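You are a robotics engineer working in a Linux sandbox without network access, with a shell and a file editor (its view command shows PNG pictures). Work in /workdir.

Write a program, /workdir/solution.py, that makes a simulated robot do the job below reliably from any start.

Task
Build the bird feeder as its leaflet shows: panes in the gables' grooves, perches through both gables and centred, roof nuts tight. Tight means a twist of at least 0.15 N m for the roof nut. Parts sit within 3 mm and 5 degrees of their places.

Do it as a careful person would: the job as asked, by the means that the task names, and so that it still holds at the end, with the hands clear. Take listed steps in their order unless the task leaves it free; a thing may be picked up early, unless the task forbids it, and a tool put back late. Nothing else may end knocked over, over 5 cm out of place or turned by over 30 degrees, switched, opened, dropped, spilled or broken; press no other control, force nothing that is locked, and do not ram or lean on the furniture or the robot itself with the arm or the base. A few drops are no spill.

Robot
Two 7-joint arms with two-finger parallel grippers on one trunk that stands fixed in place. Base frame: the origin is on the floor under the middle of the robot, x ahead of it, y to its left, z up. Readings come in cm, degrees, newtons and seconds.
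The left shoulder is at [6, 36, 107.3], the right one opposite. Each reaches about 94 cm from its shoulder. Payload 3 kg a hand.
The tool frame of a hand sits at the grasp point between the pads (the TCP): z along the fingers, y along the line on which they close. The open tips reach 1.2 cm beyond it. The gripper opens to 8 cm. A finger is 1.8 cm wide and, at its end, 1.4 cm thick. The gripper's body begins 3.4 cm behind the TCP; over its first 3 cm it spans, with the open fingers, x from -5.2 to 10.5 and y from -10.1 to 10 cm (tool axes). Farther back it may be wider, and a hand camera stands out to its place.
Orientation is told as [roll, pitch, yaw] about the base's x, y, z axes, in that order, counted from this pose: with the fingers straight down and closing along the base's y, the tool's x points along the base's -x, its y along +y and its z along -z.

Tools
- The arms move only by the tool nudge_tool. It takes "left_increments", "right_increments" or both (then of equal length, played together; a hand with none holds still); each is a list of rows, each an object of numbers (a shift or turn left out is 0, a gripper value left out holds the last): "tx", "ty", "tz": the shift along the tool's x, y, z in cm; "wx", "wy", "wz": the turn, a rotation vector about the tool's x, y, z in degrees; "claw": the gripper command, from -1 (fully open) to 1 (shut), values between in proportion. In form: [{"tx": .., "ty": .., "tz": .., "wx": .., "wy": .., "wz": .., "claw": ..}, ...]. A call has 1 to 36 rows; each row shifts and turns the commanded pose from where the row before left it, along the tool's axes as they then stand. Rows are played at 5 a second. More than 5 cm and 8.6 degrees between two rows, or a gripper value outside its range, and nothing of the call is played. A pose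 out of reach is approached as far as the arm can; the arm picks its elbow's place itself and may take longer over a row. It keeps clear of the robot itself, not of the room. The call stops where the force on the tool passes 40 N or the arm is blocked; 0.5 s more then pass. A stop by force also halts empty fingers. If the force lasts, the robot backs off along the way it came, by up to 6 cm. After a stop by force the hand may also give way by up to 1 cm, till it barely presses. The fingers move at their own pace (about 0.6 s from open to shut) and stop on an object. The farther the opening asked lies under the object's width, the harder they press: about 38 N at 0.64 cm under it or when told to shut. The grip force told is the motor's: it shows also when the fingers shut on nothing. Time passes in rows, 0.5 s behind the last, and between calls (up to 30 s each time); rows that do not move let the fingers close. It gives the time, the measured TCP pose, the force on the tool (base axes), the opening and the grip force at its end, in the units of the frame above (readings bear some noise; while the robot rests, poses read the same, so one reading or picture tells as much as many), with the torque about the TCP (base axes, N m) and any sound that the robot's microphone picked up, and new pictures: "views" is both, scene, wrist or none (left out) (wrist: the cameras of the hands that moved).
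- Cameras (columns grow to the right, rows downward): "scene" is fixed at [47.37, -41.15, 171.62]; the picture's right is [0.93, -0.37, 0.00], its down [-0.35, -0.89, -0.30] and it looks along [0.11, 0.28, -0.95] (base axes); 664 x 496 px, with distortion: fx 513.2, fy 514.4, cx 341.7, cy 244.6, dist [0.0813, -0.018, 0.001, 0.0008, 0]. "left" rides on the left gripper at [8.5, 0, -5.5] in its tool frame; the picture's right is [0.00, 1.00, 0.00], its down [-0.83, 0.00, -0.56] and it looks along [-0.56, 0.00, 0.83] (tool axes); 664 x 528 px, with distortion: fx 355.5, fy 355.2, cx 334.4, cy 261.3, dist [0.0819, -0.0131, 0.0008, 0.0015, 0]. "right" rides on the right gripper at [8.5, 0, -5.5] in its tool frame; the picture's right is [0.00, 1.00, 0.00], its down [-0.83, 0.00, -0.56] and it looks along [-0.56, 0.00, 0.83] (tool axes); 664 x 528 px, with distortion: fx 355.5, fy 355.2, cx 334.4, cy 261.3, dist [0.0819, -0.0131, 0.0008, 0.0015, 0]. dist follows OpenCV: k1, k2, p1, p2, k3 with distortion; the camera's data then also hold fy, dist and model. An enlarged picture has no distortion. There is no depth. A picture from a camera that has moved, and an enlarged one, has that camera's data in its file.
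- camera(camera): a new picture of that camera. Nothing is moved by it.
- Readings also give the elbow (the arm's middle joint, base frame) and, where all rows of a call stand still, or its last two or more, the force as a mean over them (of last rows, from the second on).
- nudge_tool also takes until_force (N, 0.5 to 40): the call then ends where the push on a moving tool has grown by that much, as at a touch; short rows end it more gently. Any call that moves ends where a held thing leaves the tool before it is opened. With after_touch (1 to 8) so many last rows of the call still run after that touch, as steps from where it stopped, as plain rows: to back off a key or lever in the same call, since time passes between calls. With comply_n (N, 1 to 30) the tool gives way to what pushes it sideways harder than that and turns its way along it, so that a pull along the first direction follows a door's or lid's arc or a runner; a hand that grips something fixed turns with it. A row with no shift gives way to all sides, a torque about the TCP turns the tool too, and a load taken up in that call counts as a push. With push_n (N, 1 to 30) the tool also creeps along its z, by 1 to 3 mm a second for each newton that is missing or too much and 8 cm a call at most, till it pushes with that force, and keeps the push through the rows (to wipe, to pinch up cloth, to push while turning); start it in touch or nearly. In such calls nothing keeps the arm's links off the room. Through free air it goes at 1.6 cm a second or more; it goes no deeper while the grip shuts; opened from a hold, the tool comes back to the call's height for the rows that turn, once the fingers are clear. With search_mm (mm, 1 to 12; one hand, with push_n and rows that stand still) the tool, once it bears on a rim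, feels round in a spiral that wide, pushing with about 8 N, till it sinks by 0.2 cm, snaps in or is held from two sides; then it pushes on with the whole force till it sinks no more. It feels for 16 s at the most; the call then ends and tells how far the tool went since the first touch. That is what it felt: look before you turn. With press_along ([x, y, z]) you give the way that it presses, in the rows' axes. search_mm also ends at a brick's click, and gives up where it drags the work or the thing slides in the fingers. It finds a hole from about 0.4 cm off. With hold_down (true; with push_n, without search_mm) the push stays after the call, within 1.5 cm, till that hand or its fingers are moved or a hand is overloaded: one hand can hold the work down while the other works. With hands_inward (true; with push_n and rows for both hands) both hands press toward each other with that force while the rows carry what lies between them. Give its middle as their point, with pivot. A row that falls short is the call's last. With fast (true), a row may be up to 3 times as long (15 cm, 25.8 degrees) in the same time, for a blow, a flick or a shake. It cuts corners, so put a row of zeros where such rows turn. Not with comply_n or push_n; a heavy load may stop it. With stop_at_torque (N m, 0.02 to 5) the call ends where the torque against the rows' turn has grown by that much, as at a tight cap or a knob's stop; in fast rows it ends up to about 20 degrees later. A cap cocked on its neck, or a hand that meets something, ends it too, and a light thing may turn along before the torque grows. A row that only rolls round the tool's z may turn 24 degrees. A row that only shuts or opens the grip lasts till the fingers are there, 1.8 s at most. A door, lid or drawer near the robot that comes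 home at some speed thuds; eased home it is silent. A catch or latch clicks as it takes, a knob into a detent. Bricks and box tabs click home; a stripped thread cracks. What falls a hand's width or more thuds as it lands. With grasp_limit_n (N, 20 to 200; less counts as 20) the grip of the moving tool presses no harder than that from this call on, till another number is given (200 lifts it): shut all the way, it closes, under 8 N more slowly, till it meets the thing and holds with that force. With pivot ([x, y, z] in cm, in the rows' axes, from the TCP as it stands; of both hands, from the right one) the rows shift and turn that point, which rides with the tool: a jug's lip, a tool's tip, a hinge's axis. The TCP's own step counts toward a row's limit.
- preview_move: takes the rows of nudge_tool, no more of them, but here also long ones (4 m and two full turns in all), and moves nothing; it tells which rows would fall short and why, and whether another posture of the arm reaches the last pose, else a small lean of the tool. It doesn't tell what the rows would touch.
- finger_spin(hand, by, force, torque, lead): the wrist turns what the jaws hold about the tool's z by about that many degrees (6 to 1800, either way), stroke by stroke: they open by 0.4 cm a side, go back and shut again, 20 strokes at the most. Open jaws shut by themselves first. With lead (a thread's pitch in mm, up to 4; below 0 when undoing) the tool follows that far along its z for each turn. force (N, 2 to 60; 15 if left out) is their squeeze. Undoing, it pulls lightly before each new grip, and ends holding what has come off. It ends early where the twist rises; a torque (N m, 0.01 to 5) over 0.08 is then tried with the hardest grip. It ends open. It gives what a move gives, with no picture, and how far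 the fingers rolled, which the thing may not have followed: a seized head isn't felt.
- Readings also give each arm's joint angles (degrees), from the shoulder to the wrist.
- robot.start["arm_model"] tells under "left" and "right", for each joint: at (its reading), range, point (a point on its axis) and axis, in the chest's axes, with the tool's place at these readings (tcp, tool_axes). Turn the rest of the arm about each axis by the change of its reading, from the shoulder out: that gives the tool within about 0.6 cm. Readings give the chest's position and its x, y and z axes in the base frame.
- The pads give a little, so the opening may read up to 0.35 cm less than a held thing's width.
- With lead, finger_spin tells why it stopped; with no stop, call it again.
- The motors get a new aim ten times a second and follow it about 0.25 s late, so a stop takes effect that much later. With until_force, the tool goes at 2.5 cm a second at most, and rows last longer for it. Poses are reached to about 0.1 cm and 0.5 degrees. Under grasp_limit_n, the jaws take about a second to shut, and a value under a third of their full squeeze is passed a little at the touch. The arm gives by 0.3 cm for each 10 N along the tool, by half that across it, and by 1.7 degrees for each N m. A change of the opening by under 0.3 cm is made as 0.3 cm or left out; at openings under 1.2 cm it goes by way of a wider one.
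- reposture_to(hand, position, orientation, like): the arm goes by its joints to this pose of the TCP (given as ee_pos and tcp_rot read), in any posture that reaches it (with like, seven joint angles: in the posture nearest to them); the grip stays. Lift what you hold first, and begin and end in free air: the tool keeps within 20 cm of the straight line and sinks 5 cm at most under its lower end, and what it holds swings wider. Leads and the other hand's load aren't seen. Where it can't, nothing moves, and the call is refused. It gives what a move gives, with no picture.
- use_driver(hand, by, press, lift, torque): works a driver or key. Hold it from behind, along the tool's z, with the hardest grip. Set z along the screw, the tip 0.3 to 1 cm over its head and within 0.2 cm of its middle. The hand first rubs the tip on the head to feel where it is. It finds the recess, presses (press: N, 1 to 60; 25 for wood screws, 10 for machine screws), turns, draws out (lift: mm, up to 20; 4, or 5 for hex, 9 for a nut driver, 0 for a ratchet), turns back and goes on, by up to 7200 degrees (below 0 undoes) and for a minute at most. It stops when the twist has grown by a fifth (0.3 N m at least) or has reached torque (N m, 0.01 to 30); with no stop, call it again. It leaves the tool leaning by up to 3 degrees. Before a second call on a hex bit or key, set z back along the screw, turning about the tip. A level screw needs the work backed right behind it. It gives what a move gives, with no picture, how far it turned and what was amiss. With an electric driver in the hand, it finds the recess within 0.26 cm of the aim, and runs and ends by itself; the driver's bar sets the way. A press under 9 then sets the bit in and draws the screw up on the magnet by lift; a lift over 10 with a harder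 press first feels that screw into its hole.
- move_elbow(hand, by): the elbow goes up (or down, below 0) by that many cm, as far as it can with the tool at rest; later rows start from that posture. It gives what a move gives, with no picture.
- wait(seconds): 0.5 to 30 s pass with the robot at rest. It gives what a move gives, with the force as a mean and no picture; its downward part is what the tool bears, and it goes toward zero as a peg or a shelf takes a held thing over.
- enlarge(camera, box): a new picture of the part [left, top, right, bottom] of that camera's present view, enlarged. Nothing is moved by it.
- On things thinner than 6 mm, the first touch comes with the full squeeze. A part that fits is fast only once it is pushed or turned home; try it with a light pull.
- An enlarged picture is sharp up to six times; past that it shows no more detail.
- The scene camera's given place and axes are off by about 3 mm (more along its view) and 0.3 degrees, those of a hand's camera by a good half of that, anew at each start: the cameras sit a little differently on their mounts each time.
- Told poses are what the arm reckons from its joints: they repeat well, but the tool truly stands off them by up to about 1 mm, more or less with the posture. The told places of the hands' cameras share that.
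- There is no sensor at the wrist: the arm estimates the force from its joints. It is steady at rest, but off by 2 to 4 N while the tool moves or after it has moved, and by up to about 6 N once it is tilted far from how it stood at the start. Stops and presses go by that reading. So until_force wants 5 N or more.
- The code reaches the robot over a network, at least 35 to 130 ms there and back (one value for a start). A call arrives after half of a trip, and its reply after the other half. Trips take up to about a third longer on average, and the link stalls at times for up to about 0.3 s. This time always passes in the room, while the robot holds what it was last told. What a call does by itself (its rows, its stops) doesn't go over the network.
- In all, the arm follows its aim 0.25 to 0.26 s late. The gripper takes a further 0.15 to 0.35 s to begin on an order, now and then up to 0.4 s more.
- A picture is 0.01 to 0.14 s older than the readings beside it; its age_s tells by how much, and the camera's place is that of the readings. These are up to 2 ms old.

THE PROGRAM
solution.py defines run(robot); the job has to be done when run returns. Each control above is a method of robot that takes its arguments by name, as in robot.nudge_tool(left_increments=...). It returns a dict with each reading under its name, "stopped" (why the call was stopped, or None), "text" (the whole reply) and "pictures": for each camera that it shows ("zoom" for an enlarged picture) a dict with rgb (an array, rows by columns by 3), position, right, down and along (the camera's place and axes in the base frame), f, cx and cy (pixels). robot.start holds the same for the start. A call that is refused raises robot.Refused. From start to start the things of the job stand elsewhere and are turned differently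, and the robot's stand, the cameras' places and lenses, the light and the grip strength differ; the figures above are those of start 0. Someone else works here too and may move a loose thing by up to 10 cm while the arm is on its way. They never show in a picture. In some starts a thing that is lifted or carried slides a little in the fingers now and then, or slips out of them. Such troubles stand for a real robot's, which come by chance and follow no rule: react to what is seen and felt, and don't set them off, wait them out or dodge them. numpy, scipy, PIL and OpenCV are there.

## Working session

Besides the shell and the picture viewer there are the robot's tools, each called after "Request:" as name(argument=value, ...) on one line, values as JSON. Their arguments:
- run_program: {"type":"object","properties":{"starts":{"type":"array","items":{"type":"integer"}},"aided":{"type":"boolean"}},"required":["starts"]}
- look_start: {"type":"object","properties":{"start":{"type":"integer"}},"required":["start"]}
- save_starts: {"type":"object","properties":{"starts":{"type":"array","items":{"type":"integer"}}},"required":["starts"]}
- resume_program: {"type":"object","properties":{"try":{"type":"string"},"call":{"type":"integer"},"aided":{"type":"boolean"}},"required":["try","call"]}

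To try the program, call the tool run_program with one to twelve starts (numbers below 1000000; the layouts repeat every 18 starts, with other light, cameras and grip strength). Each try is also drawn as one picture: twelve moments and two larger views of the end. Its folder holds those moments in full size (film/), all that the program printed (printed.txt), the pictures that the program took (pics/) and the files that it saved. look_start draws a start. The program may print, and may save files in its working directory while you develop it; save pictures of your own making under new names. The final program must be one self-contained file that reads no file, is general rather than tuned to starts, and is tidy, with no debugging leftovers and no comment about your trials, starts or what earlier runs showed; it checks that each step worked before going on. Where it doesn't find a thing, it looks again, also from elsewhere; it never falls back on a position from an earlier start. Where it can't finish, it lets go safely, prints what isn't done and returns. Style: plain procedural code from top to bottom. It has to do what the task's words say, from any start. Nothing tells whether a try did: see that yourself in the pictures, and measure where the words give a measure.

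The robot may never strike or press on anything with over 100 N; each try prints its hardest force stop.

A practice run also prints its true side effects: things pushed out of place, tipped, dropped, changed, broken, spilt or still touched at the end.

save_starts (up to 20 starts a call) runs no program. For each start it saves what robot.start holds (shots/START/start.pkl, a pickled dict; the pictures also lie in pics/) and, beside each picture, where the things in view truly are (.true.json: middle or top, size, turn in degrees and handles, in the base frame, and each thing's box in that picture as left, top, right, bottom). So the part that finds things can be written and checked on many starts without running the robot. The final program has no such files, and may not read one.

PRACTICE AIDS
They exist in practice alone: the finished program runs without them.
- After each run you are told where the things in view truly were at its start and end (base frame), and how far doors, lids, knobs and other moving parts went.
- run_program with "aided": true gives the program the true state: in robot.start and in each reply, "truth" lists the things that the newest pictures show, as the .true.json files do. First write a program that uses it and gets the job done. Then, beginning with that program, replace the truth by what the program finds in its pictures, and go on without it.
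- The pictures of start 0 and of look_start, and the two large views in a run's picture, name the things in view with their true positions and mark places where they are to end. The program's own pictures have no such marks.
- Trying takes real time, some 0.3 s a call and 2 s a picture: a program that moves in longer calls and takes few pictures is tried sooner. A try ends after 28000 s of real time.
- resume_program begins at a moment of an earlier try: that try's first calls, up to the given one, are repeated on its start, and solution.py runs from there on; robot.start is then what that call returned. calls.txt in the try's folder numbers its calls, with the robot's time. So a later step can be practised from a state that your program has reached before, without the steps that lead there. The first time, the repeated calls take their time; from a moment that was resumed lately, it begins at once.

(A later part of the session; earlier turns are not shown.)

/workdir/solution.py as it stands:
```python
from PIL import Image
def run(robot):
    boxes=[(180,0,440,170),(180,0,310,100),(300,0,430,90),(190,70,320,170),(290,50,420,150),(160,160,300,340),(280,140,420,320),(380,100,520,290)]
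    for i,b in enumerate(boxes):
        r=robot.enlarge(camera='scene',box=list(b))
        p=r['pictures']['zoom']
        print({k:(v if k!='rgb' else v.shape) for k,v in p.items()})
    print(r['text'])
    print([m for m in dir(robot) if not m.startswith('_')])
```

Request:
run_program(starts=[4])

```text
start 4: the program ran to its end; ended at 1 s after 8 calls; force stops 0; side effects: none; picture: runs/002_start4/film.png
truly, at the start (base frame, cm): feeder floor middle [77.3, -13.2, 82.3], turned -140.0 degrees; gable middle [78.5, 7.2, 80.6], turned -4.0 degrees; seed fence middle [59.8, 8.4, 76.2], turned -94.0 degrees; window pane middle [68.5, 7.9, 78.1], turned -94.0 degrees; perch middle [57.6, -33.7, 75.6], turned -91.0 degrees; gable middle [84.5, 6.9, 80.6], turned -4.0 degrees; seed fence middle [64.0, 8.1, 76.2], turned -94.0 degrees; window pane middle [73.1, 7.6, 78.1], turned -94.0 degrees; perch middle [61.8, -33.9, 75.6], turned -91.0 degrees; seed ramp middle [67.7, -34.2, 75.0], turned -90.0 degrees; roof middle [80.9, -37.7, 76.6], turned -89.0 degrees; hanger bar middle [56.9, -13.4, 76.0], turned -88.0 degrees; roof nut middle [61.6, -7.7, 74.9], turned 1.0 degrees; roof nut middle [61.5, -14.9, 74.9], turned -47.0 degrees; dowel rest middle [59.7, -33.8, 74.8], turned -91.0 degrees; board rack middle [72.2, 7.6, 75.5], turned -94.0 degrees
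truly, at the end (base frame, cm): feeder floor middle [77.3, -13.2, 82.3], turned -140.0 degrees; gable middle [78.5, 7.2, 80.6], turned -4.0 degrees; seed fence middle [59.8, 8.4, 76.2], turned -94.0 degrees; window pane middle [68.5, 7.9, 78.1], turned -94.0 degrees; perch middle [57.6, -33.7, 75.6], turned -91.0 degrees; gable middle [84.5, 6.9, 80.6], turned -4.0 degrees; seed fence middle [64.0, 8.1, 76.2], turned -94.0 degrees; window pane middle [73.1, 7.6, 78.1], turned -94.0 degrees; perch middle [61.8, -33.9, 75.6], turned -91.0 degrees; seed ramp middle [67.7, -34.2, 75.0], turned -90.0 degrees; roof middle [80.9, -37.7, 76.6], turned -89.0 degrees; hanger bar middle [56.9, -13.4, 76.0], turned -88.0 degrees; roof nut middle [61.6, -7.7, 74.9], turned 1.0 degrees; roof nut middle [61.5, -14.9, 74.9], turned -47.0 degrees; dowel rest middle [59.7, -33.8, 74.8], turned -91.0 degrees; board rack middle [72.2, 7.6, 75.5], turned -94.0 degrees
{'position': array([ 36.13,   0.83, 170.25]), 'right': array([-0.3303, -0.9439,  0.    ]), 'down': array([-0.8856,  0.31  , -0.3458]), 'along': array([ 0.3264, -0.1142, -0.9383]), 'f': 1354.0, 'cx': 412.3, 'cy': 641.1, 'age_s': 0.119, 'rgb': (498, 664, 3)}
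{'position': array([ 36.13,   0.83, 170.25]), 'right': array([-0.3303, -0.9439,  0.    ]), 'down': array([-0.8856,  0.31  , -0.3458]), 'along': array([ 0.3264, -0.1142, -0.9383]), 'f': 2682.8, 'cx': 818.9, 'cy': 1224.7, 'age_s': 0.075, 'rgb': (498, 664, 3)}
{'position': array([ 36.13,   0.83, 170.25]), 'right': array([-0.3303, -0.9439,  0.    ]), 'down': array([-0.8856,  0.31  , -0.3458]), 'along': array([ 0.3264, -0.1142, -0.9383]), 'f': 2710.5, 'cx': 213.4, 'cy': 1261.3, 'age_s': 0.088, 'rgb': (498, 664, 3)}
{'position': array([ 36.13,   0.83, 170.25]), 'right': array([-0.3303, -0.9439,  0.    ]), 'down': array([-0.8856,  0.31  , -0.3458]), 'along': array([ 0.3264, -0.1142, -0.9383]), 'f': 2650.3, 'cx': 765.1, 'cy': 870.0, 'age_s': 0.111, 'rgb': (498, 664, 3)}
{'position': array([ 36.13,   0.83, 170.25]), 'right': array([-0.3303, -0.9439,  0.    ]), 'down': array([-0.8856,  0.31  , -0.3458]), 'along': array([ 0.3264, -0.1142, -0.9383]), 'f': 2667.6, 'cx': 265.1, 'cy': 974.0, 'age_s': 0.124, 'rgb': (498, 664, 3)}
{'position': array([ 36.13,   0.83, 170.25]), 'right': array([-0.3303, -0.9439,  0.    ]), 'down': array([-0.8856,  0.31  , -0.3458]), 'along': array([ 0.3264, -0.1142, -0.9383]), 'f': 1464.2, 'cx': 640.1, 'cy': 234.1, 'age_s': 0.081, 'rgb': (498, 664, 3)}
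{'position': array([ 36.13,   0.83, 170.25]), 'right': array([-0.3303, -0.9439,  0.    ]), 'down': array([-0.8856,  0.31  , -0.3458]), 'along': array([ 0.3264, -0.1142, -0.9383]), 'f': 1464.2, 'cx': 309.0, 'cy': 289.2, 'age_s': 0.094, 'rgb': (498, 664, 3)}
{'position': array([ 36.13,   0.83, 170.25]), 'right': array([-0.3303, -0.9439,  0.    ]), 'down': array([-0.8856,  0.31  , -0.3458]), 'along': array([ 0.3264, -0.1142, -0.9383]), 'f': 1389.7, 'cx': 48.8, 'cy': 378.5, 'age_s': 0.107, 'rgb': (498, 664, 3)}
2.64 times; it has an f, cx and cy of its own
['Refused', 'start']
```

```bash
cd /workdir; ls -R runs/002_start4; cat runs/002_start4/calls.txt; cat > mont.py <<'E'
import sys
from PIL import Image
def mont(files,out,cols=3,scale=1.0):
    ims=[Image.open(f).convert('RGB') for f in files]
    w=max(i.width for i in ims);h=max(i.height for i in ims)
    rows=(len(ims)+cols-1)//cols
    W=Image.new('RGB',(w*cols,h*rows))
    for k,i in enumerate(ims): W.paste(i,((k%cols)*w,(k//cols)*h))
    if scale!=1: W=W.resize((int(W.width*scale),int(W.height*scale)),Image.LANCZOS)
    W.save(out)
if __name__=='__main__':
    mont(sys.argv[3:],sys.argv[1],int(sys.argv[2]))
E
python3 mont.py pics/a.png 2 $(ls runs/002_start4/pics/*zoom*.png | sed -n 2,5p);python3 mont.py pics/b.png 2 $(ls runs/002_start4/pics/*zoom*.png | sed -n '1p;6,8p')
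```

```text
runs/002_start4:
calls.txt
film
film.png
pics
printed.txt
solution.py

runs/002_start4/film:
00_0s.png
01_0s.png
02_0s.png
03_0s.png
04_0s.png
05_0s.png
06_1s.png
07_1s.png
08_1s.png
09_1s.png
10_1s.png
11_1s.png

runs/002_start4/pics:
000_left.json
000_left.png
000_right.json
000_right.png
000_scene.json
000_scene.png
001_zoom.json
001_zoom.png
002_zoom.json
002_zoom.png
003_zoom.json
003_zoom.png
004_zoom.json
004_zoom.png
005_zoom.json
005_zoom.png
006_zoom.json
006_zoom.png
007_zoom.json
007_zoom.png
008_zoom.json
008_zoom.png
1 0.1 s enlarge
2 0.2 s enlarge
3 0.3 s enlarge
4 0.4 s enlarge
5 0.4 s enlarge
6 0.5 s enlarge
7 0.6 s enlarge
8 0.7 s enlarge
```

View /workdir/pics/a.png

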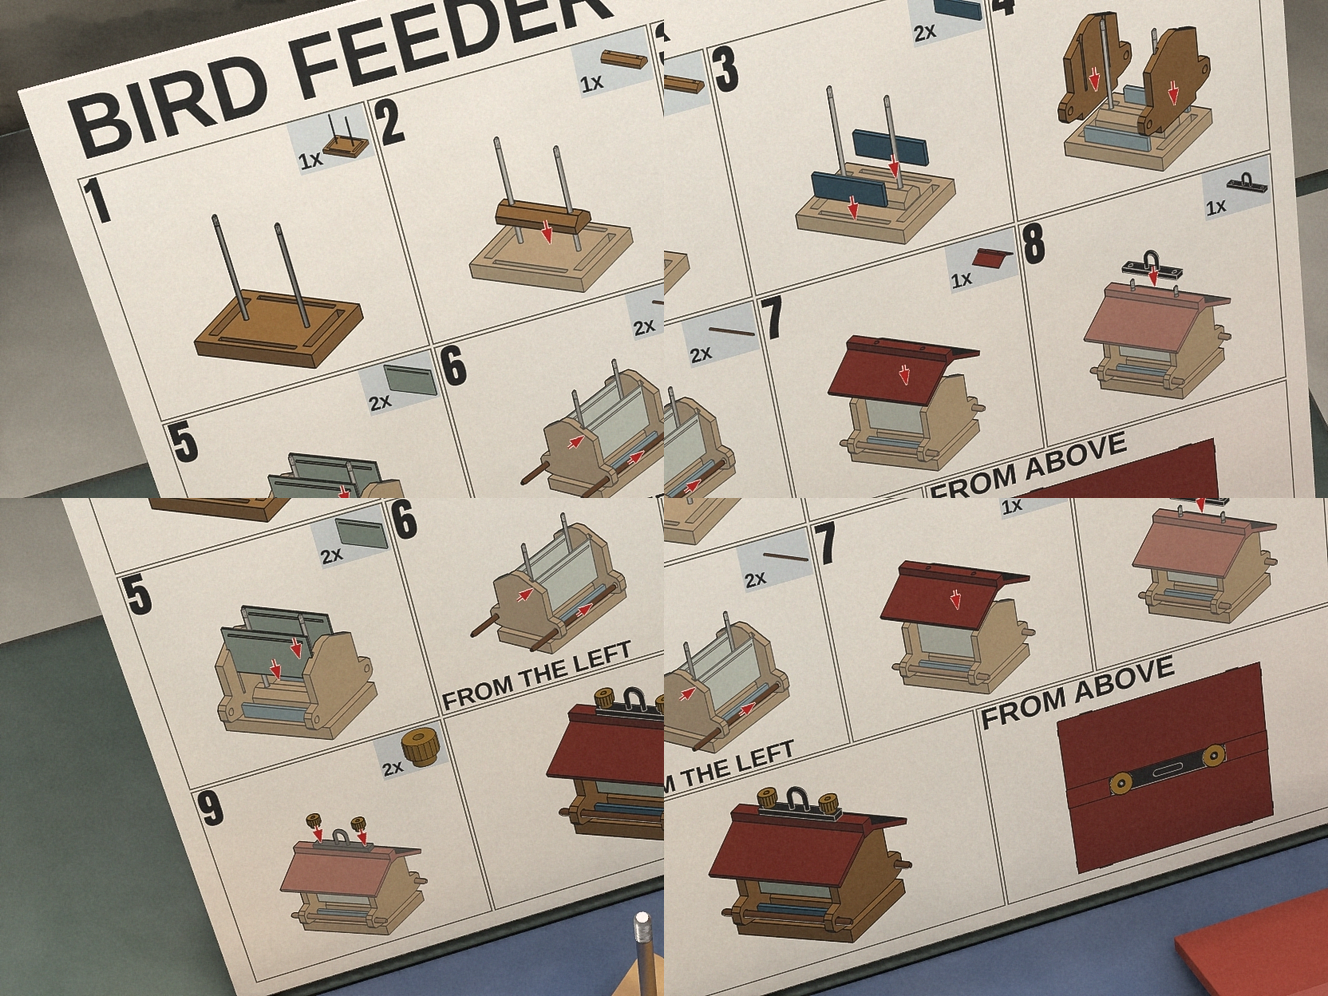

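View /workdir/pics/b.png

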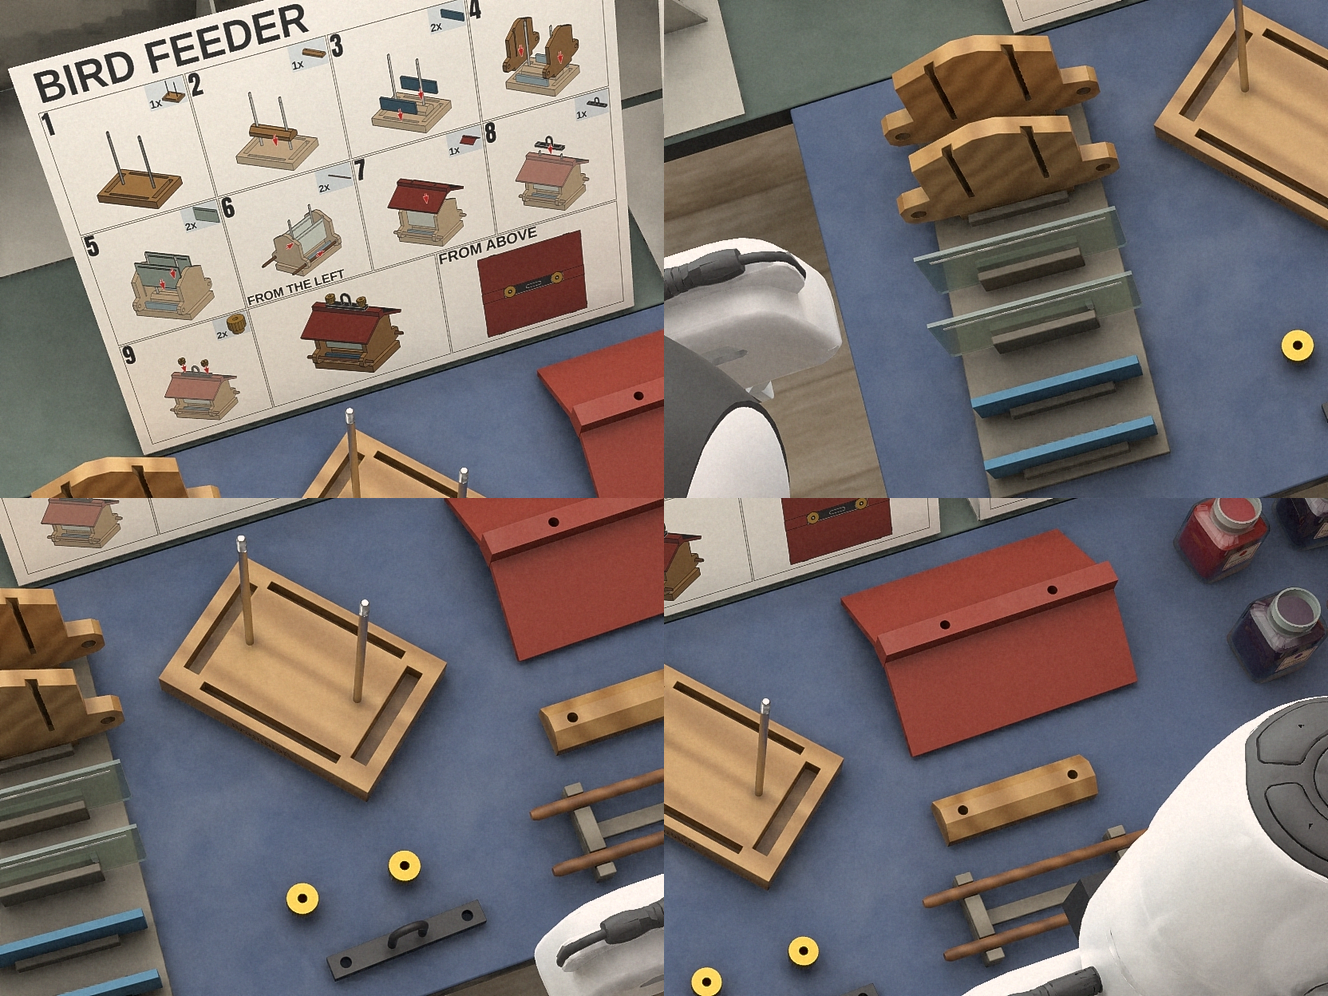

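View /workdir/runs/002_start4/film.png

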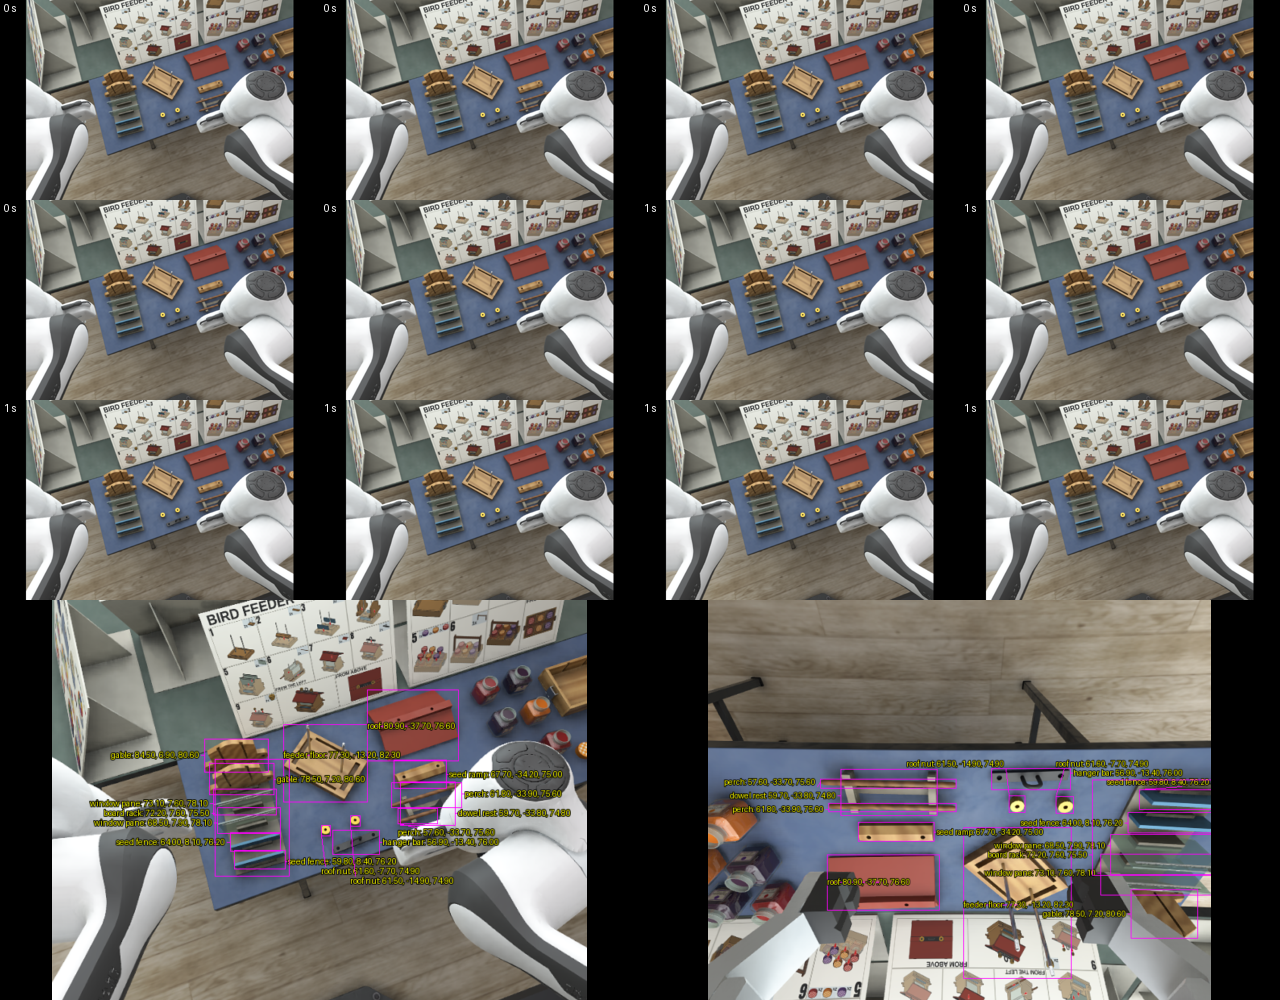

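```bash
cd /workdir; mkdir -p src; cat > src/dev.py <<'E'
import numpy as np, cv2, pickle, time
from scipy.spatial.transform import Rotation as Rot
np.set_printoptions(precision=3,suppress=True,linewidth=200)
R0=np.diag([-1.,1,-1])
S={}
def unit(v):
    v=np.asarray(v,float);return v/np.linalg.norm(v)
def rot(axis,deg): return Rot.from_rotvec(unit(axis)*np.radians(deg)).as_matrix()
def pose(h):
    r=S['r'];return np.array(r[h+'_ee_pos']),Rot.from_euler('xyz',r[h+'_tcp_rot'],degrees=True).as_matrix()@R0
def upd(r):
    S['r']={**S.get('r',{}),**r};return r
def rows_to(p0,Ra,p1,Rb,step=4.,ang=8.):
    rv=Rot.from_matrix(Ra.T@Rb).as_rotvec()
    n=max(1,int(np.ceil(max(np.linalg.norm(p1-p0)/step,np.degrees(np.linalg.norm(rv))/ang))))
    rows=[];R=Ra
    for i in range(n):
        d=R.T@(p1-p0)/n;w=np.degrees(rv)/n
        rows.append(dict(tx=d[0],ty=d[1],tz=d[2],wx=w[0],wy=w[1],wz=w[2]));R=R@Rot.from_rotvec(rv/n).as_matrix()
    return [{k:float(v) for k,v in r.items()} for r in rows]
def move(h,p,R=None,step=4.,ang=8.,**kw):
    p0,Ra=pose(h)
    R=Ra if R is None else R
    rows=rows_to(p0,Ra,np.array(p,float),R,step,ang)
    for i in range(0,len(rows),36):
        r=upd(S['robot'].nudge_tool(**{h+'_increments':rows[i:i+36]},**kw))
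        if r['stopped']: print('STOP',r['stopped']);break
    p1,R1=pose(h)
    print('move',h,np.array(p),'err',p1-p,np.degrees(Rot.from_matrix(R1@R.T).as_rotvec()),'F',r[h+'_force'],'q',r[h+'_joint angles'],'t',r['t'])
    return r
def claw(h,gap,**kw):
    r=upd(S['robot'].nudge_tool(**{h+'_increments':[{'claw':1-gap/4}]},**kw));print('gap',r[h+'_finger_gap'],r[h+'_grasp_force']);return r
def Rt(yaw=0,pitch=0,roll=0):
    return rot([0,0,1],yaw)@rot([0,1,0],pitch)@rot([1,0,0],roll)@R0
CAMP=np.array([8.5,0,-5.5]);CAMA=unit([-.562,0,.827])
def look(h,target,dist,R,**kw):
    return move(h,np.array(target)-R@(CAMP+CAMA*dist),R,**kw)
def shot(h,name,boxes=()):
    out=[S['robot'].camera(camera=h)['pictures'][h]]
    for b in boxes: out.append(S['robot'].enlarge(camera=h,box=list(b))['pictures']['zoom'])
    S.setdefault('shots',{})[name]=dict(pics=out,read={k:v for k,v in S['r'].items() if k!='pictures'})
def save(): pickle.dump(S['shots'],open('shots.pkl','wb'))
def init(robot): S.clear();S['robot']=robot;upd(robot.start)
E
cat > src/e1.py <<'E'
def run(robot):
    init(robot)
    move('left',[55,12,110],Rt())
    R=Rt(90,-56)
    look('right',[55,12,116],38,R)
    print(S['r']['text'])
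    B=[(200,150,464,360)]
    shot('right','a',B)
    move('left',[55,12,110],Rt(90));shot('right','b',B)
    move('left',[55,12,110],Rt(0));move('left',[55,12,110],Rt(-90));shot('right','c',B)
    claw('left',1.2);shot('right','c2',B)
    move('left',[55,12,110],Rt(0))
    move('left',[55,8,116],Rt(-90,-90));shot('right','d',B)
    save()
E
cat src/dev.py src/e1.py > solution.py
```

```text
(no output)
```

Request:
run_program(starts=[1])

```text
start 1: the program ran to its end; ended at 23 s after 18 calls; force stops 0; side effects: none; picture: runs/003_start1/film.png
truly, at the start (base frame, cm): feeder floor middle [68.6, -11.9, 82.3], turned 175.0 degrees; gable middle [72.0, 7.4, 80.6], turned -13.0 degrees; seed fence middle [53.7, 11.6, 76.2], turned -103.0 degrees; window pane middle [62.2, 9.7, 78.1], turned -103.0 degrees; perch middle [54.4, -39.1, 75.6], turned -92.0 degrees; gable middle [77.8, 6.1, 80.6], turned -13.0 degrees; seed fence middle [57.8, 10.7, 76.2], turned -103.0 degrees; window pane middle [66.7, 8.6, 78.1], turned -103.0 degrees; perch middle [58.6, -39.3, 75.6], turned -92.0 degrees; seed ramp middle [63.9, -35.1, 75.0], turned -90.0 degrees; roof middle [75.4, -36.7, 76.6], turned -87.0 degrees; hanger bar middle [53.7, -11.2, 76.0], turned -109.0 degrees; roof nut middle [76.7, -21.2, 74.9], turned 7.0 degrees; roof nut middle [49.9, -39.2, 74.9], turned -13.0 degrees; board rack middle [65.8, 8.8, 75.5], turned -103.0 degrees; dowel rest middle [56.5, -39.2, 74.8], turned -92.0 degrees
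truly, at the end (base frame, cm): feeder floor middle [68.6, -11.9, 82.3], turned 175.0 degrees; gable middle [72.0, 7.4, 80.6], turned -13.0 degrees; seed fence middle [53.7, 11.6, 76.2], turned -103.0 degrees; window pane middle [62.2, 9.7, 78.1], turned -103.0 degrees; gable middle [77.8, 6.1, 80.6], turned -13.0 degrees; seed fence middle [57.8, 10.7, 76.2], turned -103.0 degrees; window pane middle [66.7, 8.6, 78.1], turned -103.0 degrees; roof middle [75.4, -36.7, 76.6], turned -87.0 degrees; hanger bar middle [53.7, -11.2, 76.0], turned -109.0 degrees; roof nut middle [76.7, -21.2, 74.9], turned 7.0 degrees; board rack middle [65.8, 8.8, 75.5], turned -103.0 degrees
move left [ 55  12 110] err [-0.03  0.03  0.04] [0.1 0.  0. ] F [-1.1, 0.4, -0.4] q [20.6, -1.6, 5.4, 116.0, 0.1, 65.6, 26.0] t 1.0
move right [ 55.    -16.687 119.84 ] err [-0.01   0.007 -0.01 ] [ 0.101 -0.279  0.085] F [-2.9, -3.1, -0.3] q [37.9, -13.3, -29.8, 123.6, 53.6, 68.9, -103.1] t 4.4
t: 4.4
left_ee_pos: [54.98, 12.08, 110.0]
left_tcp_rot: [0.0, 0.0, 0.0]
left_force: [-2.1, -0.1, -0.6]
left_wrist_torque: [0.03, -0.35, 0.03]
left_finger_gap: 7.99
left_grasp_force: 0.0
left_joint angles: [20.6, -1.6, 5.4, 116.1, 0.2, 65.5, 25.9]
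left_elbow: [12.62, 32.7, 139.09]
right_ee_pos: [54.99, -16.68, 119.83]
right_tcp_rot: [-0.5, -56.1, 90.5]
right_force: [-2.9, -3.1, -0.3]
right_wrist_torque: [0.12, -0.12, -0.32]
right_finger_gap: 7.99
right_grasp_force: 0.1
right_joint angles: [37.9, -13.3, -29.8, 123.6, 53.6, 68.9, -103.1]
right_elbow: [8.32, -39.41, 139.71]
right joints allow a turn about the tool's z of: [220.0, -170.0]
chest position: [0.02, 0.01, 107.29]
chest axes: [[1.0, 0.0001, 0.0], [-0.0001, 1.0, -0.0001], [0.0, 0.0001, 1.0]]
move left [ 55  12 110] err [ 0.02 -0.07  0.  ] [-0.2 -0.   0.1] F [-1.6, 0.9, 0.2] q [19.1, -1.5, 6.9, 116.0, 0.4, 65.4, 116.0] t 7.6
move left [ 55  12 110] err [ 0.04 -0.05  0.03] [ 0.   0.  -0.3] F [-1.1, -0.8, -0.3] q [19.6, -1.5, 6.5, 115.9, 0.2, 65.6, 25.6] t 10.9
move left [ 55  12 110] err [0.   0.02 0.01] [0.1 0.2 0. ] F [-0.6, -0.5, -0.4] q [20.0, -1.5, 6.0, 115.9, 0.1, 65.8, -64.0] t 13.9
gap 1.19 0.0
move left [ 55  12 110] err [-0.02  0.01  0.  ] [0.  0.  0.5] F [-0.5, -0.2, -0.6] q [18.6, -1.6, 7.4, 116.0, 0.2, 65.6, 26.4] t 19.0
move left [ 55   8 116] err [-0.02  0.    0.04] [ 0.037 -0.499 -0.4  ] F [0.0, 0.4, 2.0] q [34.7, -1.1, -24.8, 129.5, 95.6, 82.3, -129.5] t 22.9
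```

```bash
cd /workdir; ls runs/003_start1 runs/003_start1/pics; python3 mont.py pics/a.png 3 $(ls runs/003_start1/pics/*zoom*.png) runs/003_start1/pics/003_right.png
```

```text
runs/003_start1:
calls.txt
film
film.png
pics
printed.txt
shots.pkl
solution.py

runs/003_start1/pics:
000_left.json
000_left.png
000_right.json
000_right.png
000_scene.json
000_scene.png
003_right.json
003_right.png
004_zoom.json
004_zoom.png
007_right.json
007_right.png
008_zoom.json
008_zoom.png
012_right.json
012_right.png
013_zoom.json
013_zoom.png
015_right.json
015_right.png
016_zoom.json
016_zoom.png
020_right.json
020_right.png
021_zoom.json
021_zoom.png
```

View /workdir/pics/a.png

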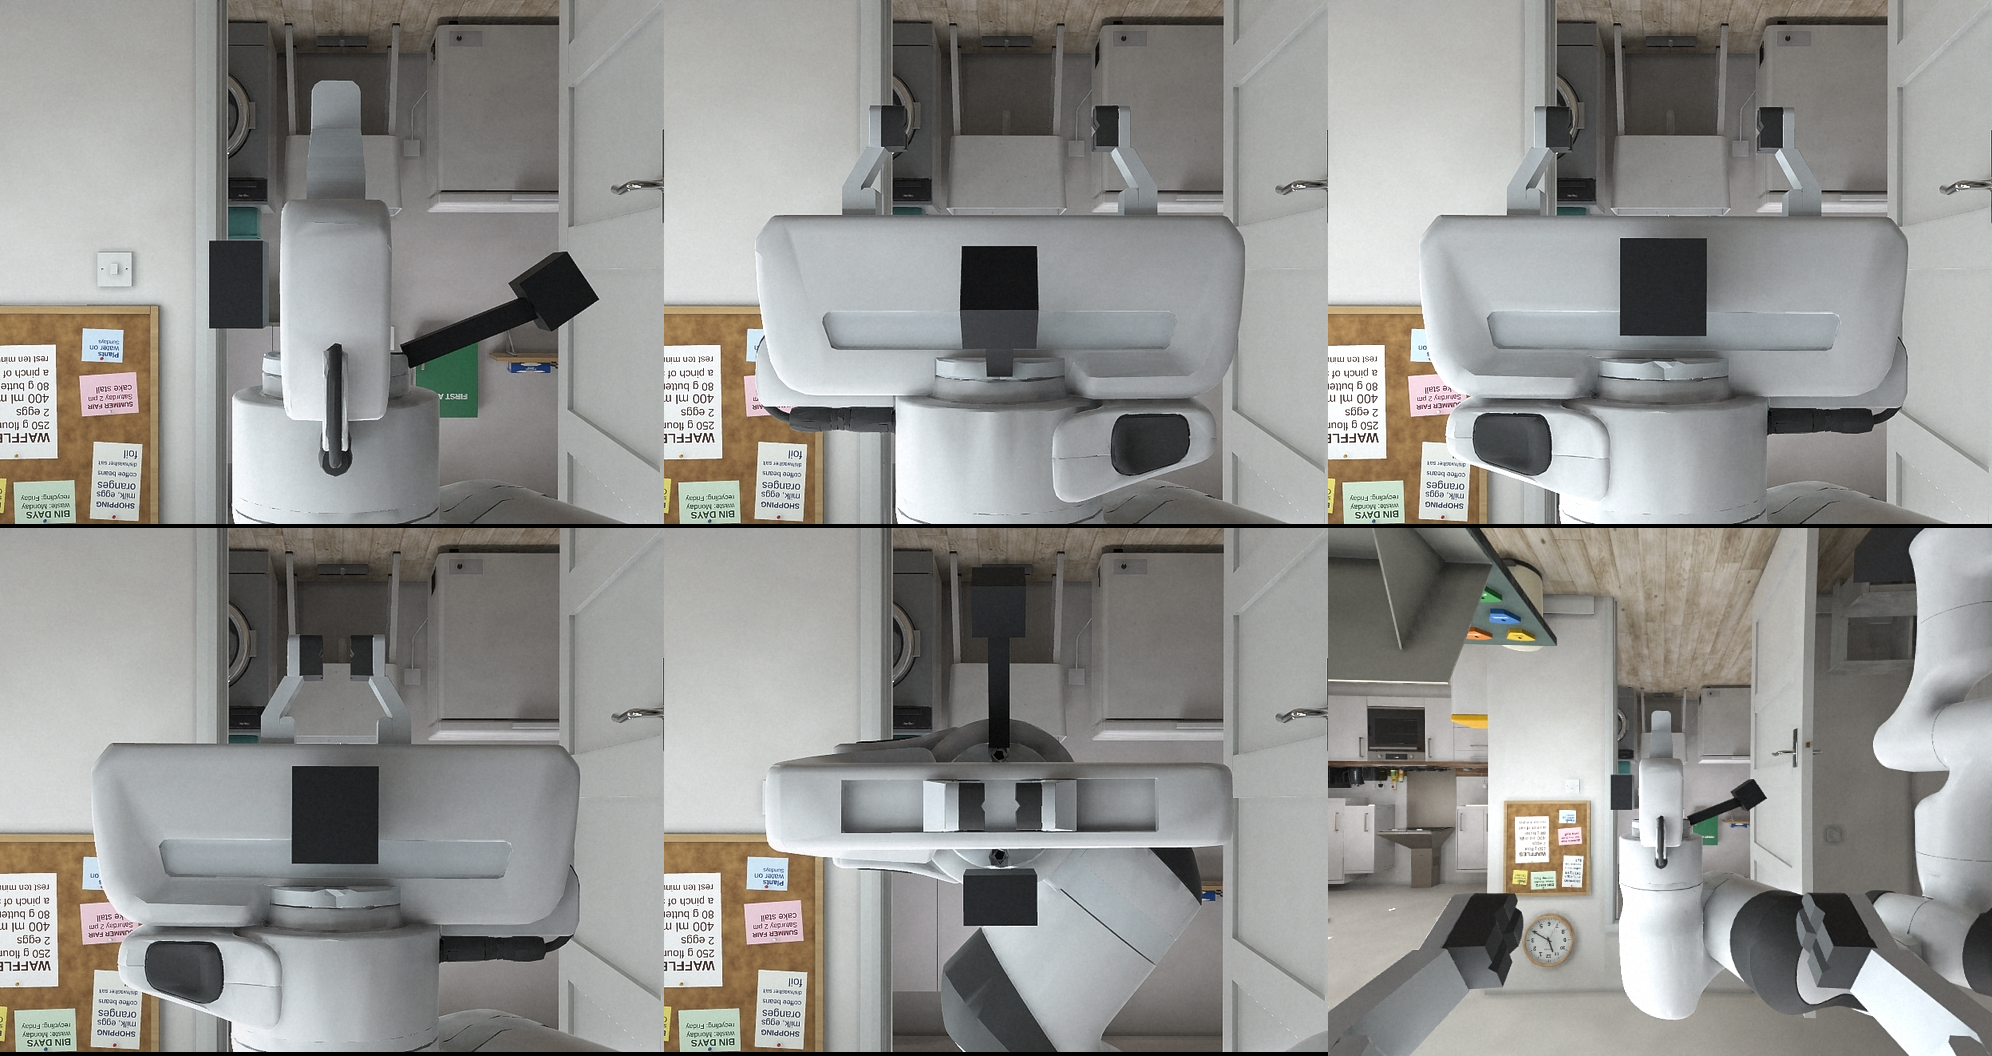

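```bash
cd /workdir; cat >> src/dev.py <<'E'
def proj(pic,P):
    d=np.asarray(P,float)-pic['position']
    z=d@pic['along'];return np.stack([pic['cx']+pic['f']*(d@pic['right'])/z,pic['cy']+pic.get('fy',pic['f'])*(d@pic['down'])/z],-1)
def view(h,name,target,dist,R,half,extra=()):
    look(h,target,dist,R)
    w=half/dist*355;c=S['robot'].start['pictures'][h]
    bs=[(int(max(0,c['cx']-w)),int(max(0,c['cy']-w*.795)),int(min(664,c['cx']+w)),int(min(528,c['cy']+w*.795)))]
    out=[S['robot'].enlarge(camera=h,box=list(bs[0]))['pictures']['zoom']]
    for P,hf in extra:
        p,Rr=pose(h);pic=dict(c,position=p+Rr@CAMP,right=Rr[:,1],along=Rr@CAMA,down=np.cross(Rr@CAMA,Rr[:,1]))
        u=proj(pic,P);w=hf/np.linalg.norm(P-pic['position'])*355
        out.append(S['robot'].enlarge(camera=h,box=[int(max(0,u[0]-w)),int(max(0,u[1]-w*.795)),int(min(664,u[0]+w)),int(min(528,u[1]+w*.795))])['pictures']['zoom'])
    S.setdefault('shots',{})[name]=dict(pics=out,read={k:v for k,v in S['r'].items() if k!='pictures'})
E
cat > src/e2.py <<'E'
def run(robot):
    init(robot)
    move('left',[45,35,112],Rt())
    F=[68.6,-11.9,76]
    h='right'
    move(h,[50,-25,108],Rt())
    view(h,'f1',F,33,Rt(0,0),11,[(np.array([64.1,-11.5,89.5]),2.5),(np.array([73.1,-12.3,89.5]),2.5)])
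    view(h,'f2',F,33,Rt(0,30),11)
    view(h,'f3',F,33,Rt(70,0),11,[(np.array([64.1,-11.5,89.5]),2.5),(np.array([73.1,-12.3,89.5]),2.5)])
    view(h,'f4',F,33,Rt(70,30),11)
    view(h,'b1',[53.7,-11.2,75],25,Rt(0,0),7)
    view(h,'b2',[53.7,-11.2,75],25,Rt(0,34),7)
    view(h,'b3',[53.7,-11.2,75],28,Rt(40,-20),7)
    view(h,'n1',[49.9,-39.2,75],20,Rt(60,-20),2)
    view(h,'n2',[49.9,-39.2,75],20,Rt(0,30),2)
    view(h,'p1',[56.5,-39.2,75],24,Rt(0,30),11)
    view(h,'p2',[56.5,-39.2,75],26,Rt(80,-15),8,[(np.array([54.1,-48.3,75.6]),2.5)])
    view(h,'r1',[63.9,-35.1,75],24,Rt(80,-20),4)
    view(h,'r2',[63.9,-35.1,75],22,Rt(0,30),7)
    view(h,'r3',[63.9,-35.1,75],22,Rt(0,-10),7)
    view(h,'o1',[75.4,-36.7,77],26,Rt(0,20),12)
    view(h,'o2',[75.4,-36.7,77],28,Rt(0,-15),12)
    view(h,'o3',[75.4,-40.7,77],28,Rt(75,-20),11)
    move(h,[45,-40,110],Rt())
    h='left'
    G=[72,7.4,80.6]
    view(h,'g1',G,30,Rt(-13,-20),9)
    view(h,'g2',G,28,Rt(-13,10),9,[(np.array([72.5,9.9,85.6]),2.5)])
    view(h,'g3',G,28,Rt(-70,-15),9)
    view(h,'w1',[64,9,78],26,Rt(-70,-15),9)
    view(h,'w2',[64,9,78],26,Rt(-13,30),9)
    view(h,'w3',[62.2,9.7,78],26,Rt(-13,-20),9)
    view(h,'w4',[62.2,9.7,78],26,Rt(-103,-20),6,[(np.array([63.7,16.1,80]),2.5)])
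    view(h,'s1',[55,11,76],24,Rt(-13,0),8)
    view(h,'s2',[55,11,76],24,Rt(-90,-10),8)
    save()
E
cat src/dev.py src/e2.py > solution.py
```

```text
(no output)
```

Request:
run_program(starts=[1])

```text
start 1: the program ran to its end; ended at 70 s after 62 calls; force stops 0; side effects: none; picture: runs/004_start1/film.png
truly, at the start (base frame, cm): feeder floor middle [68.6, -11.9, 82.3], turned 175.0 degrees; gable middle [72.0, 7.4, 80.6], turned -13.0 degrees; seed fence middle [53.7, 11.6, 76.2], turned -103.0 degrees; window pane middle [62.2, 9.7, 78.1], turned -103.0 degrees; perch middle [54.4, -39.1, 75.6], turned -92.0 degrees; gable middle [77.8, 6.1, 80.6], turned -13.0 degrees; seed fence middle [57.8, 10.7, 76.2], turned -103.0 degrees; window pane middle [66.7, 8.6, 78.1], turned -103.0 degrees; perch middle [58.6, -39.3, 75.6], turned -92.0 degrees; seed ramp middle [63.9, -35.1, 75.0], turned -90.0 degrees; roof middle [75.4, -36.7, 76.6], turned -87.0 degrees; hanger bar middle [53.7, -11.2, 76.0], turned -109.0 degrees; roof nut middle [76.7, -21.2, 74.9], turned 7.0 degrees; roof nut middle [49.9, -39.2, 74.9], turned -13.0 degrees; board rack middle [65.8, 8.8, 75.5], turned -103.0 degrees; dowel rest middle [56.5, -39.2, 74.8], turned -92.0 degrees
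truly, at the end (base frame, cm): feeder floor middle [68.6, -11.9, 82.3], turned 175.0 degrees; gable middle [72.0, 7.4, 80.6], turned -13.0 degrees; seed fence middle [53.7, 11.6, 76.2], turned -103.0 degrees; window pane middle [62.2, 9.7, 78.1], turned -103.0 degrees; perch middle [54.4, -39.1, 75.6], turned -92.0 degrees; gable middle [77.8, 6.1, 80.6], turned -13.0 degrees; seed fence middle [57.8, 10.7, 76.2], turned -103.0 degrees; window pane middle [66.7, 8.6, 78.1], turned -103.0 degrees; perch middle [58.6, -39.3, 75.6], turned -92.0 degrees; seed ramp middle [63.9, -35.1, 75.0], turned -90.0 degrees; roof middle [75.4, -36.7, 76.6], turned -87.0 degrees; hanger bar middle [53.7, -11.2, 76.0], turned -109.0 degrees; roof nut middle [76.7, -21.2, 74.9], turned 7.0 degrees; roof nut middle [49.9, -39.2, 74.9], turned -13.0 degrees; board rack middle [65.8, 8.8, 75.5], turned -103.0 degrees; dowel rest middle [56.5, -39.2, 74.8], turned -92.0 degrees
] t 32.5
move right [ 62.234 -44.551  86.778] err [ 0.036 -0.049 -0.008] [-0.113  0.498 -0.43 ] F [-2.3, -4.0, 0.3] q [-12.4, 22.2, 0.0, 121.0, 30.3, 42.1, -115.6] t 34.0
move right [ 66.9   -35.1    87.928] err [-0.13   0.     0.062] [-0.086 -0.3    0.15 ] F [-1.0, -1.9, -1.7] q [15.1, 43.3, -18.8, 83.0, 11.5, 85.8, -6.4] t 37.2
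move right [ 57.889 -35.1    86.832] err [ 0.051  0.01  -0.032] [0.295 0.    0.052] F [0.1, -1.0, -1.4] q [22.3, 13.8, -19.4, 140.1, 14.2, 17.4, -9.5] t 38.9
move right [ 75.129 -36.7    94.13 ] err [-0.019 -0.03   0.04 ] [-0.376  0.2    0.237] F [-2.4, -2.0, 0.5] q [10.2, 49.7, -17.8, 61.5, 11.6, 90.8, -6.1] t 40.7
move right [ 63.838 -36.7    92.184] err [-0.008  0.03  -0.084] [ 0.384 -0.402 -0.395] F [-0.1, -0.7, 0.5] q [21.7, 13.7, -21.3, 131.8, 13.8, 20.5, -10.3] t 42.5
move right [ 72.077 -53.103  91.118] err [-0.017  0.063  0.052] [-0.242  0.259  0.368] F [-0.8, -2.2, 0.4] q [-16.8, 34.5, -2.2, 93.3, 25.4, 56.5, -109.0] t 45.2
move right [ 45 -40 110] err [ 0.07  0.11 -0.02] [ 0.2 -0.1 -0.2] F [-0.1, -1.8, -2.0] q [-5.6, -28.7, -0.1, 143.0, 0.2, 65.6, -5.7] t 48.1
move left [57.908 10.653 95.888] err [-0.008 -0.053 -0.028] [0.159 0.271 0.234] F [-0.8, 0.3, 0.9] q [20.2, 7.8, 5.5, 133.6, -15.1, 20.1, 26.0] t 50.3
move left [68.043  8.314 99.247] err [0.037 0.016 0.173] [-0.429 -0.105 -0.131] F [-1.9, 0.5, 0.7] q [17.3, 33.7, 8.1, 80.3, -2.3, 75.9, 12.1] t 51.8
move left [68.046 18.264 95.784] err [ 0.014  0.016 -0.064] [ 0.381 -0.171 -0.223] F [-0.7, 1.0, 1.5] q [-4.9, 21.4, 20.0, 111.4, 7.6, 40.3, -62.3] t 54.5
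move left [60.564 18.442 91.877] err [-0.014  0.028 -0.047] [-0.249 -0.193  0.026] F [-0.5, -0.4, 1.1] q [-6.7, 14.6, 23.0, 128.6, 13.6, 29.6, -66.1] t 55.8
move left [66.638  8.391 94.917] err [ 0.032 -0.051 -0.027] [0.382 0.119 0.399] F [-0.2, 0.0, -0.2] q [18.4, 52.8, 8.3, 53.6, -0.6, 103.5, 12.8] t 58.3
move left [51.269 12.224 90.948] err [-0.009  0.096 -0.008] [-0.343  0.183 -0.436] F [-0.2, 1.2, 0.0] q [22.4, 5.4, 2.6, 146.6, -24.8, 9.2, 35.5] t 60.7
move left [64.724 20.631 90.948] err [-0.054  0.049  0.012] [-0.043 -0.183 -0.132] F [-0.9, 0.1, -1.4] q [-20.9, 26.4, 33.3, 114.3, 8.5, 44.5, -99.6] t 63.8
move left [50.138 12.122 90.35 ] err [ 0.102 -0.062  0.04 ] [ 0.098 -0.022  0.5  ] F [-1.5, -0.9, -0.8] q [9.4, 8.2, 18.8, 136.5, -4.7, 35.8, 19.4] t 67.1
move left [55.    18.406 89.266] err [ 0.05  -0.126 -0.026] [ 0.099 -0.198 -0.565] F [-0.2, -0.3, 0.9] q [-9.2, 12.4, 27.2, 135.3, 7.5, 30.9, -79.6] t 69.8
```

```bash
cd /workdir; cat > shots.py <<'E'
import pickle,sys,numpy as np
from PIL import Image,ImageDraw
def sheet(pk,names,out,cols=3):
    D=pickle.load(open(pk,'rb'));ims=[]
    for n in (names or D):
        for i,p in enumerate(D[n]['pics']):
            im=Image.fromarray(p['rgb']);ImageDraw.Draw(im).text((5,5),f'{n}.{i}',fill=(255,255,0));ims.append(im)
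    rows=(len(ims)+cols-1)//cols
    W=Image.new('RGB',(664*cols,528*rows))
    for k,i in enumerate(ims): W.paste(i,((k%cols)*664,(k//cols)*528))
    W.save(out)
if __name__=='__main__': sheet(sys.argv[1],sys.argv[3:],sys.argv[2])
E
P=runs/004_start1/shots.pkl; python3 shots.py $P pics/a.png f1 f2 f3 f4 n1; python3 shots.py $P pics/b.png b1 b2 b3 n2 p1 p2 r1 r2; python3 shots.py $P pics/c.png r3 o1 o2 o3 g1 g2 g3;  python3 shots.py $P pics/d.png w1 w2 w3 w4 s2
```

```text
(no output)
```

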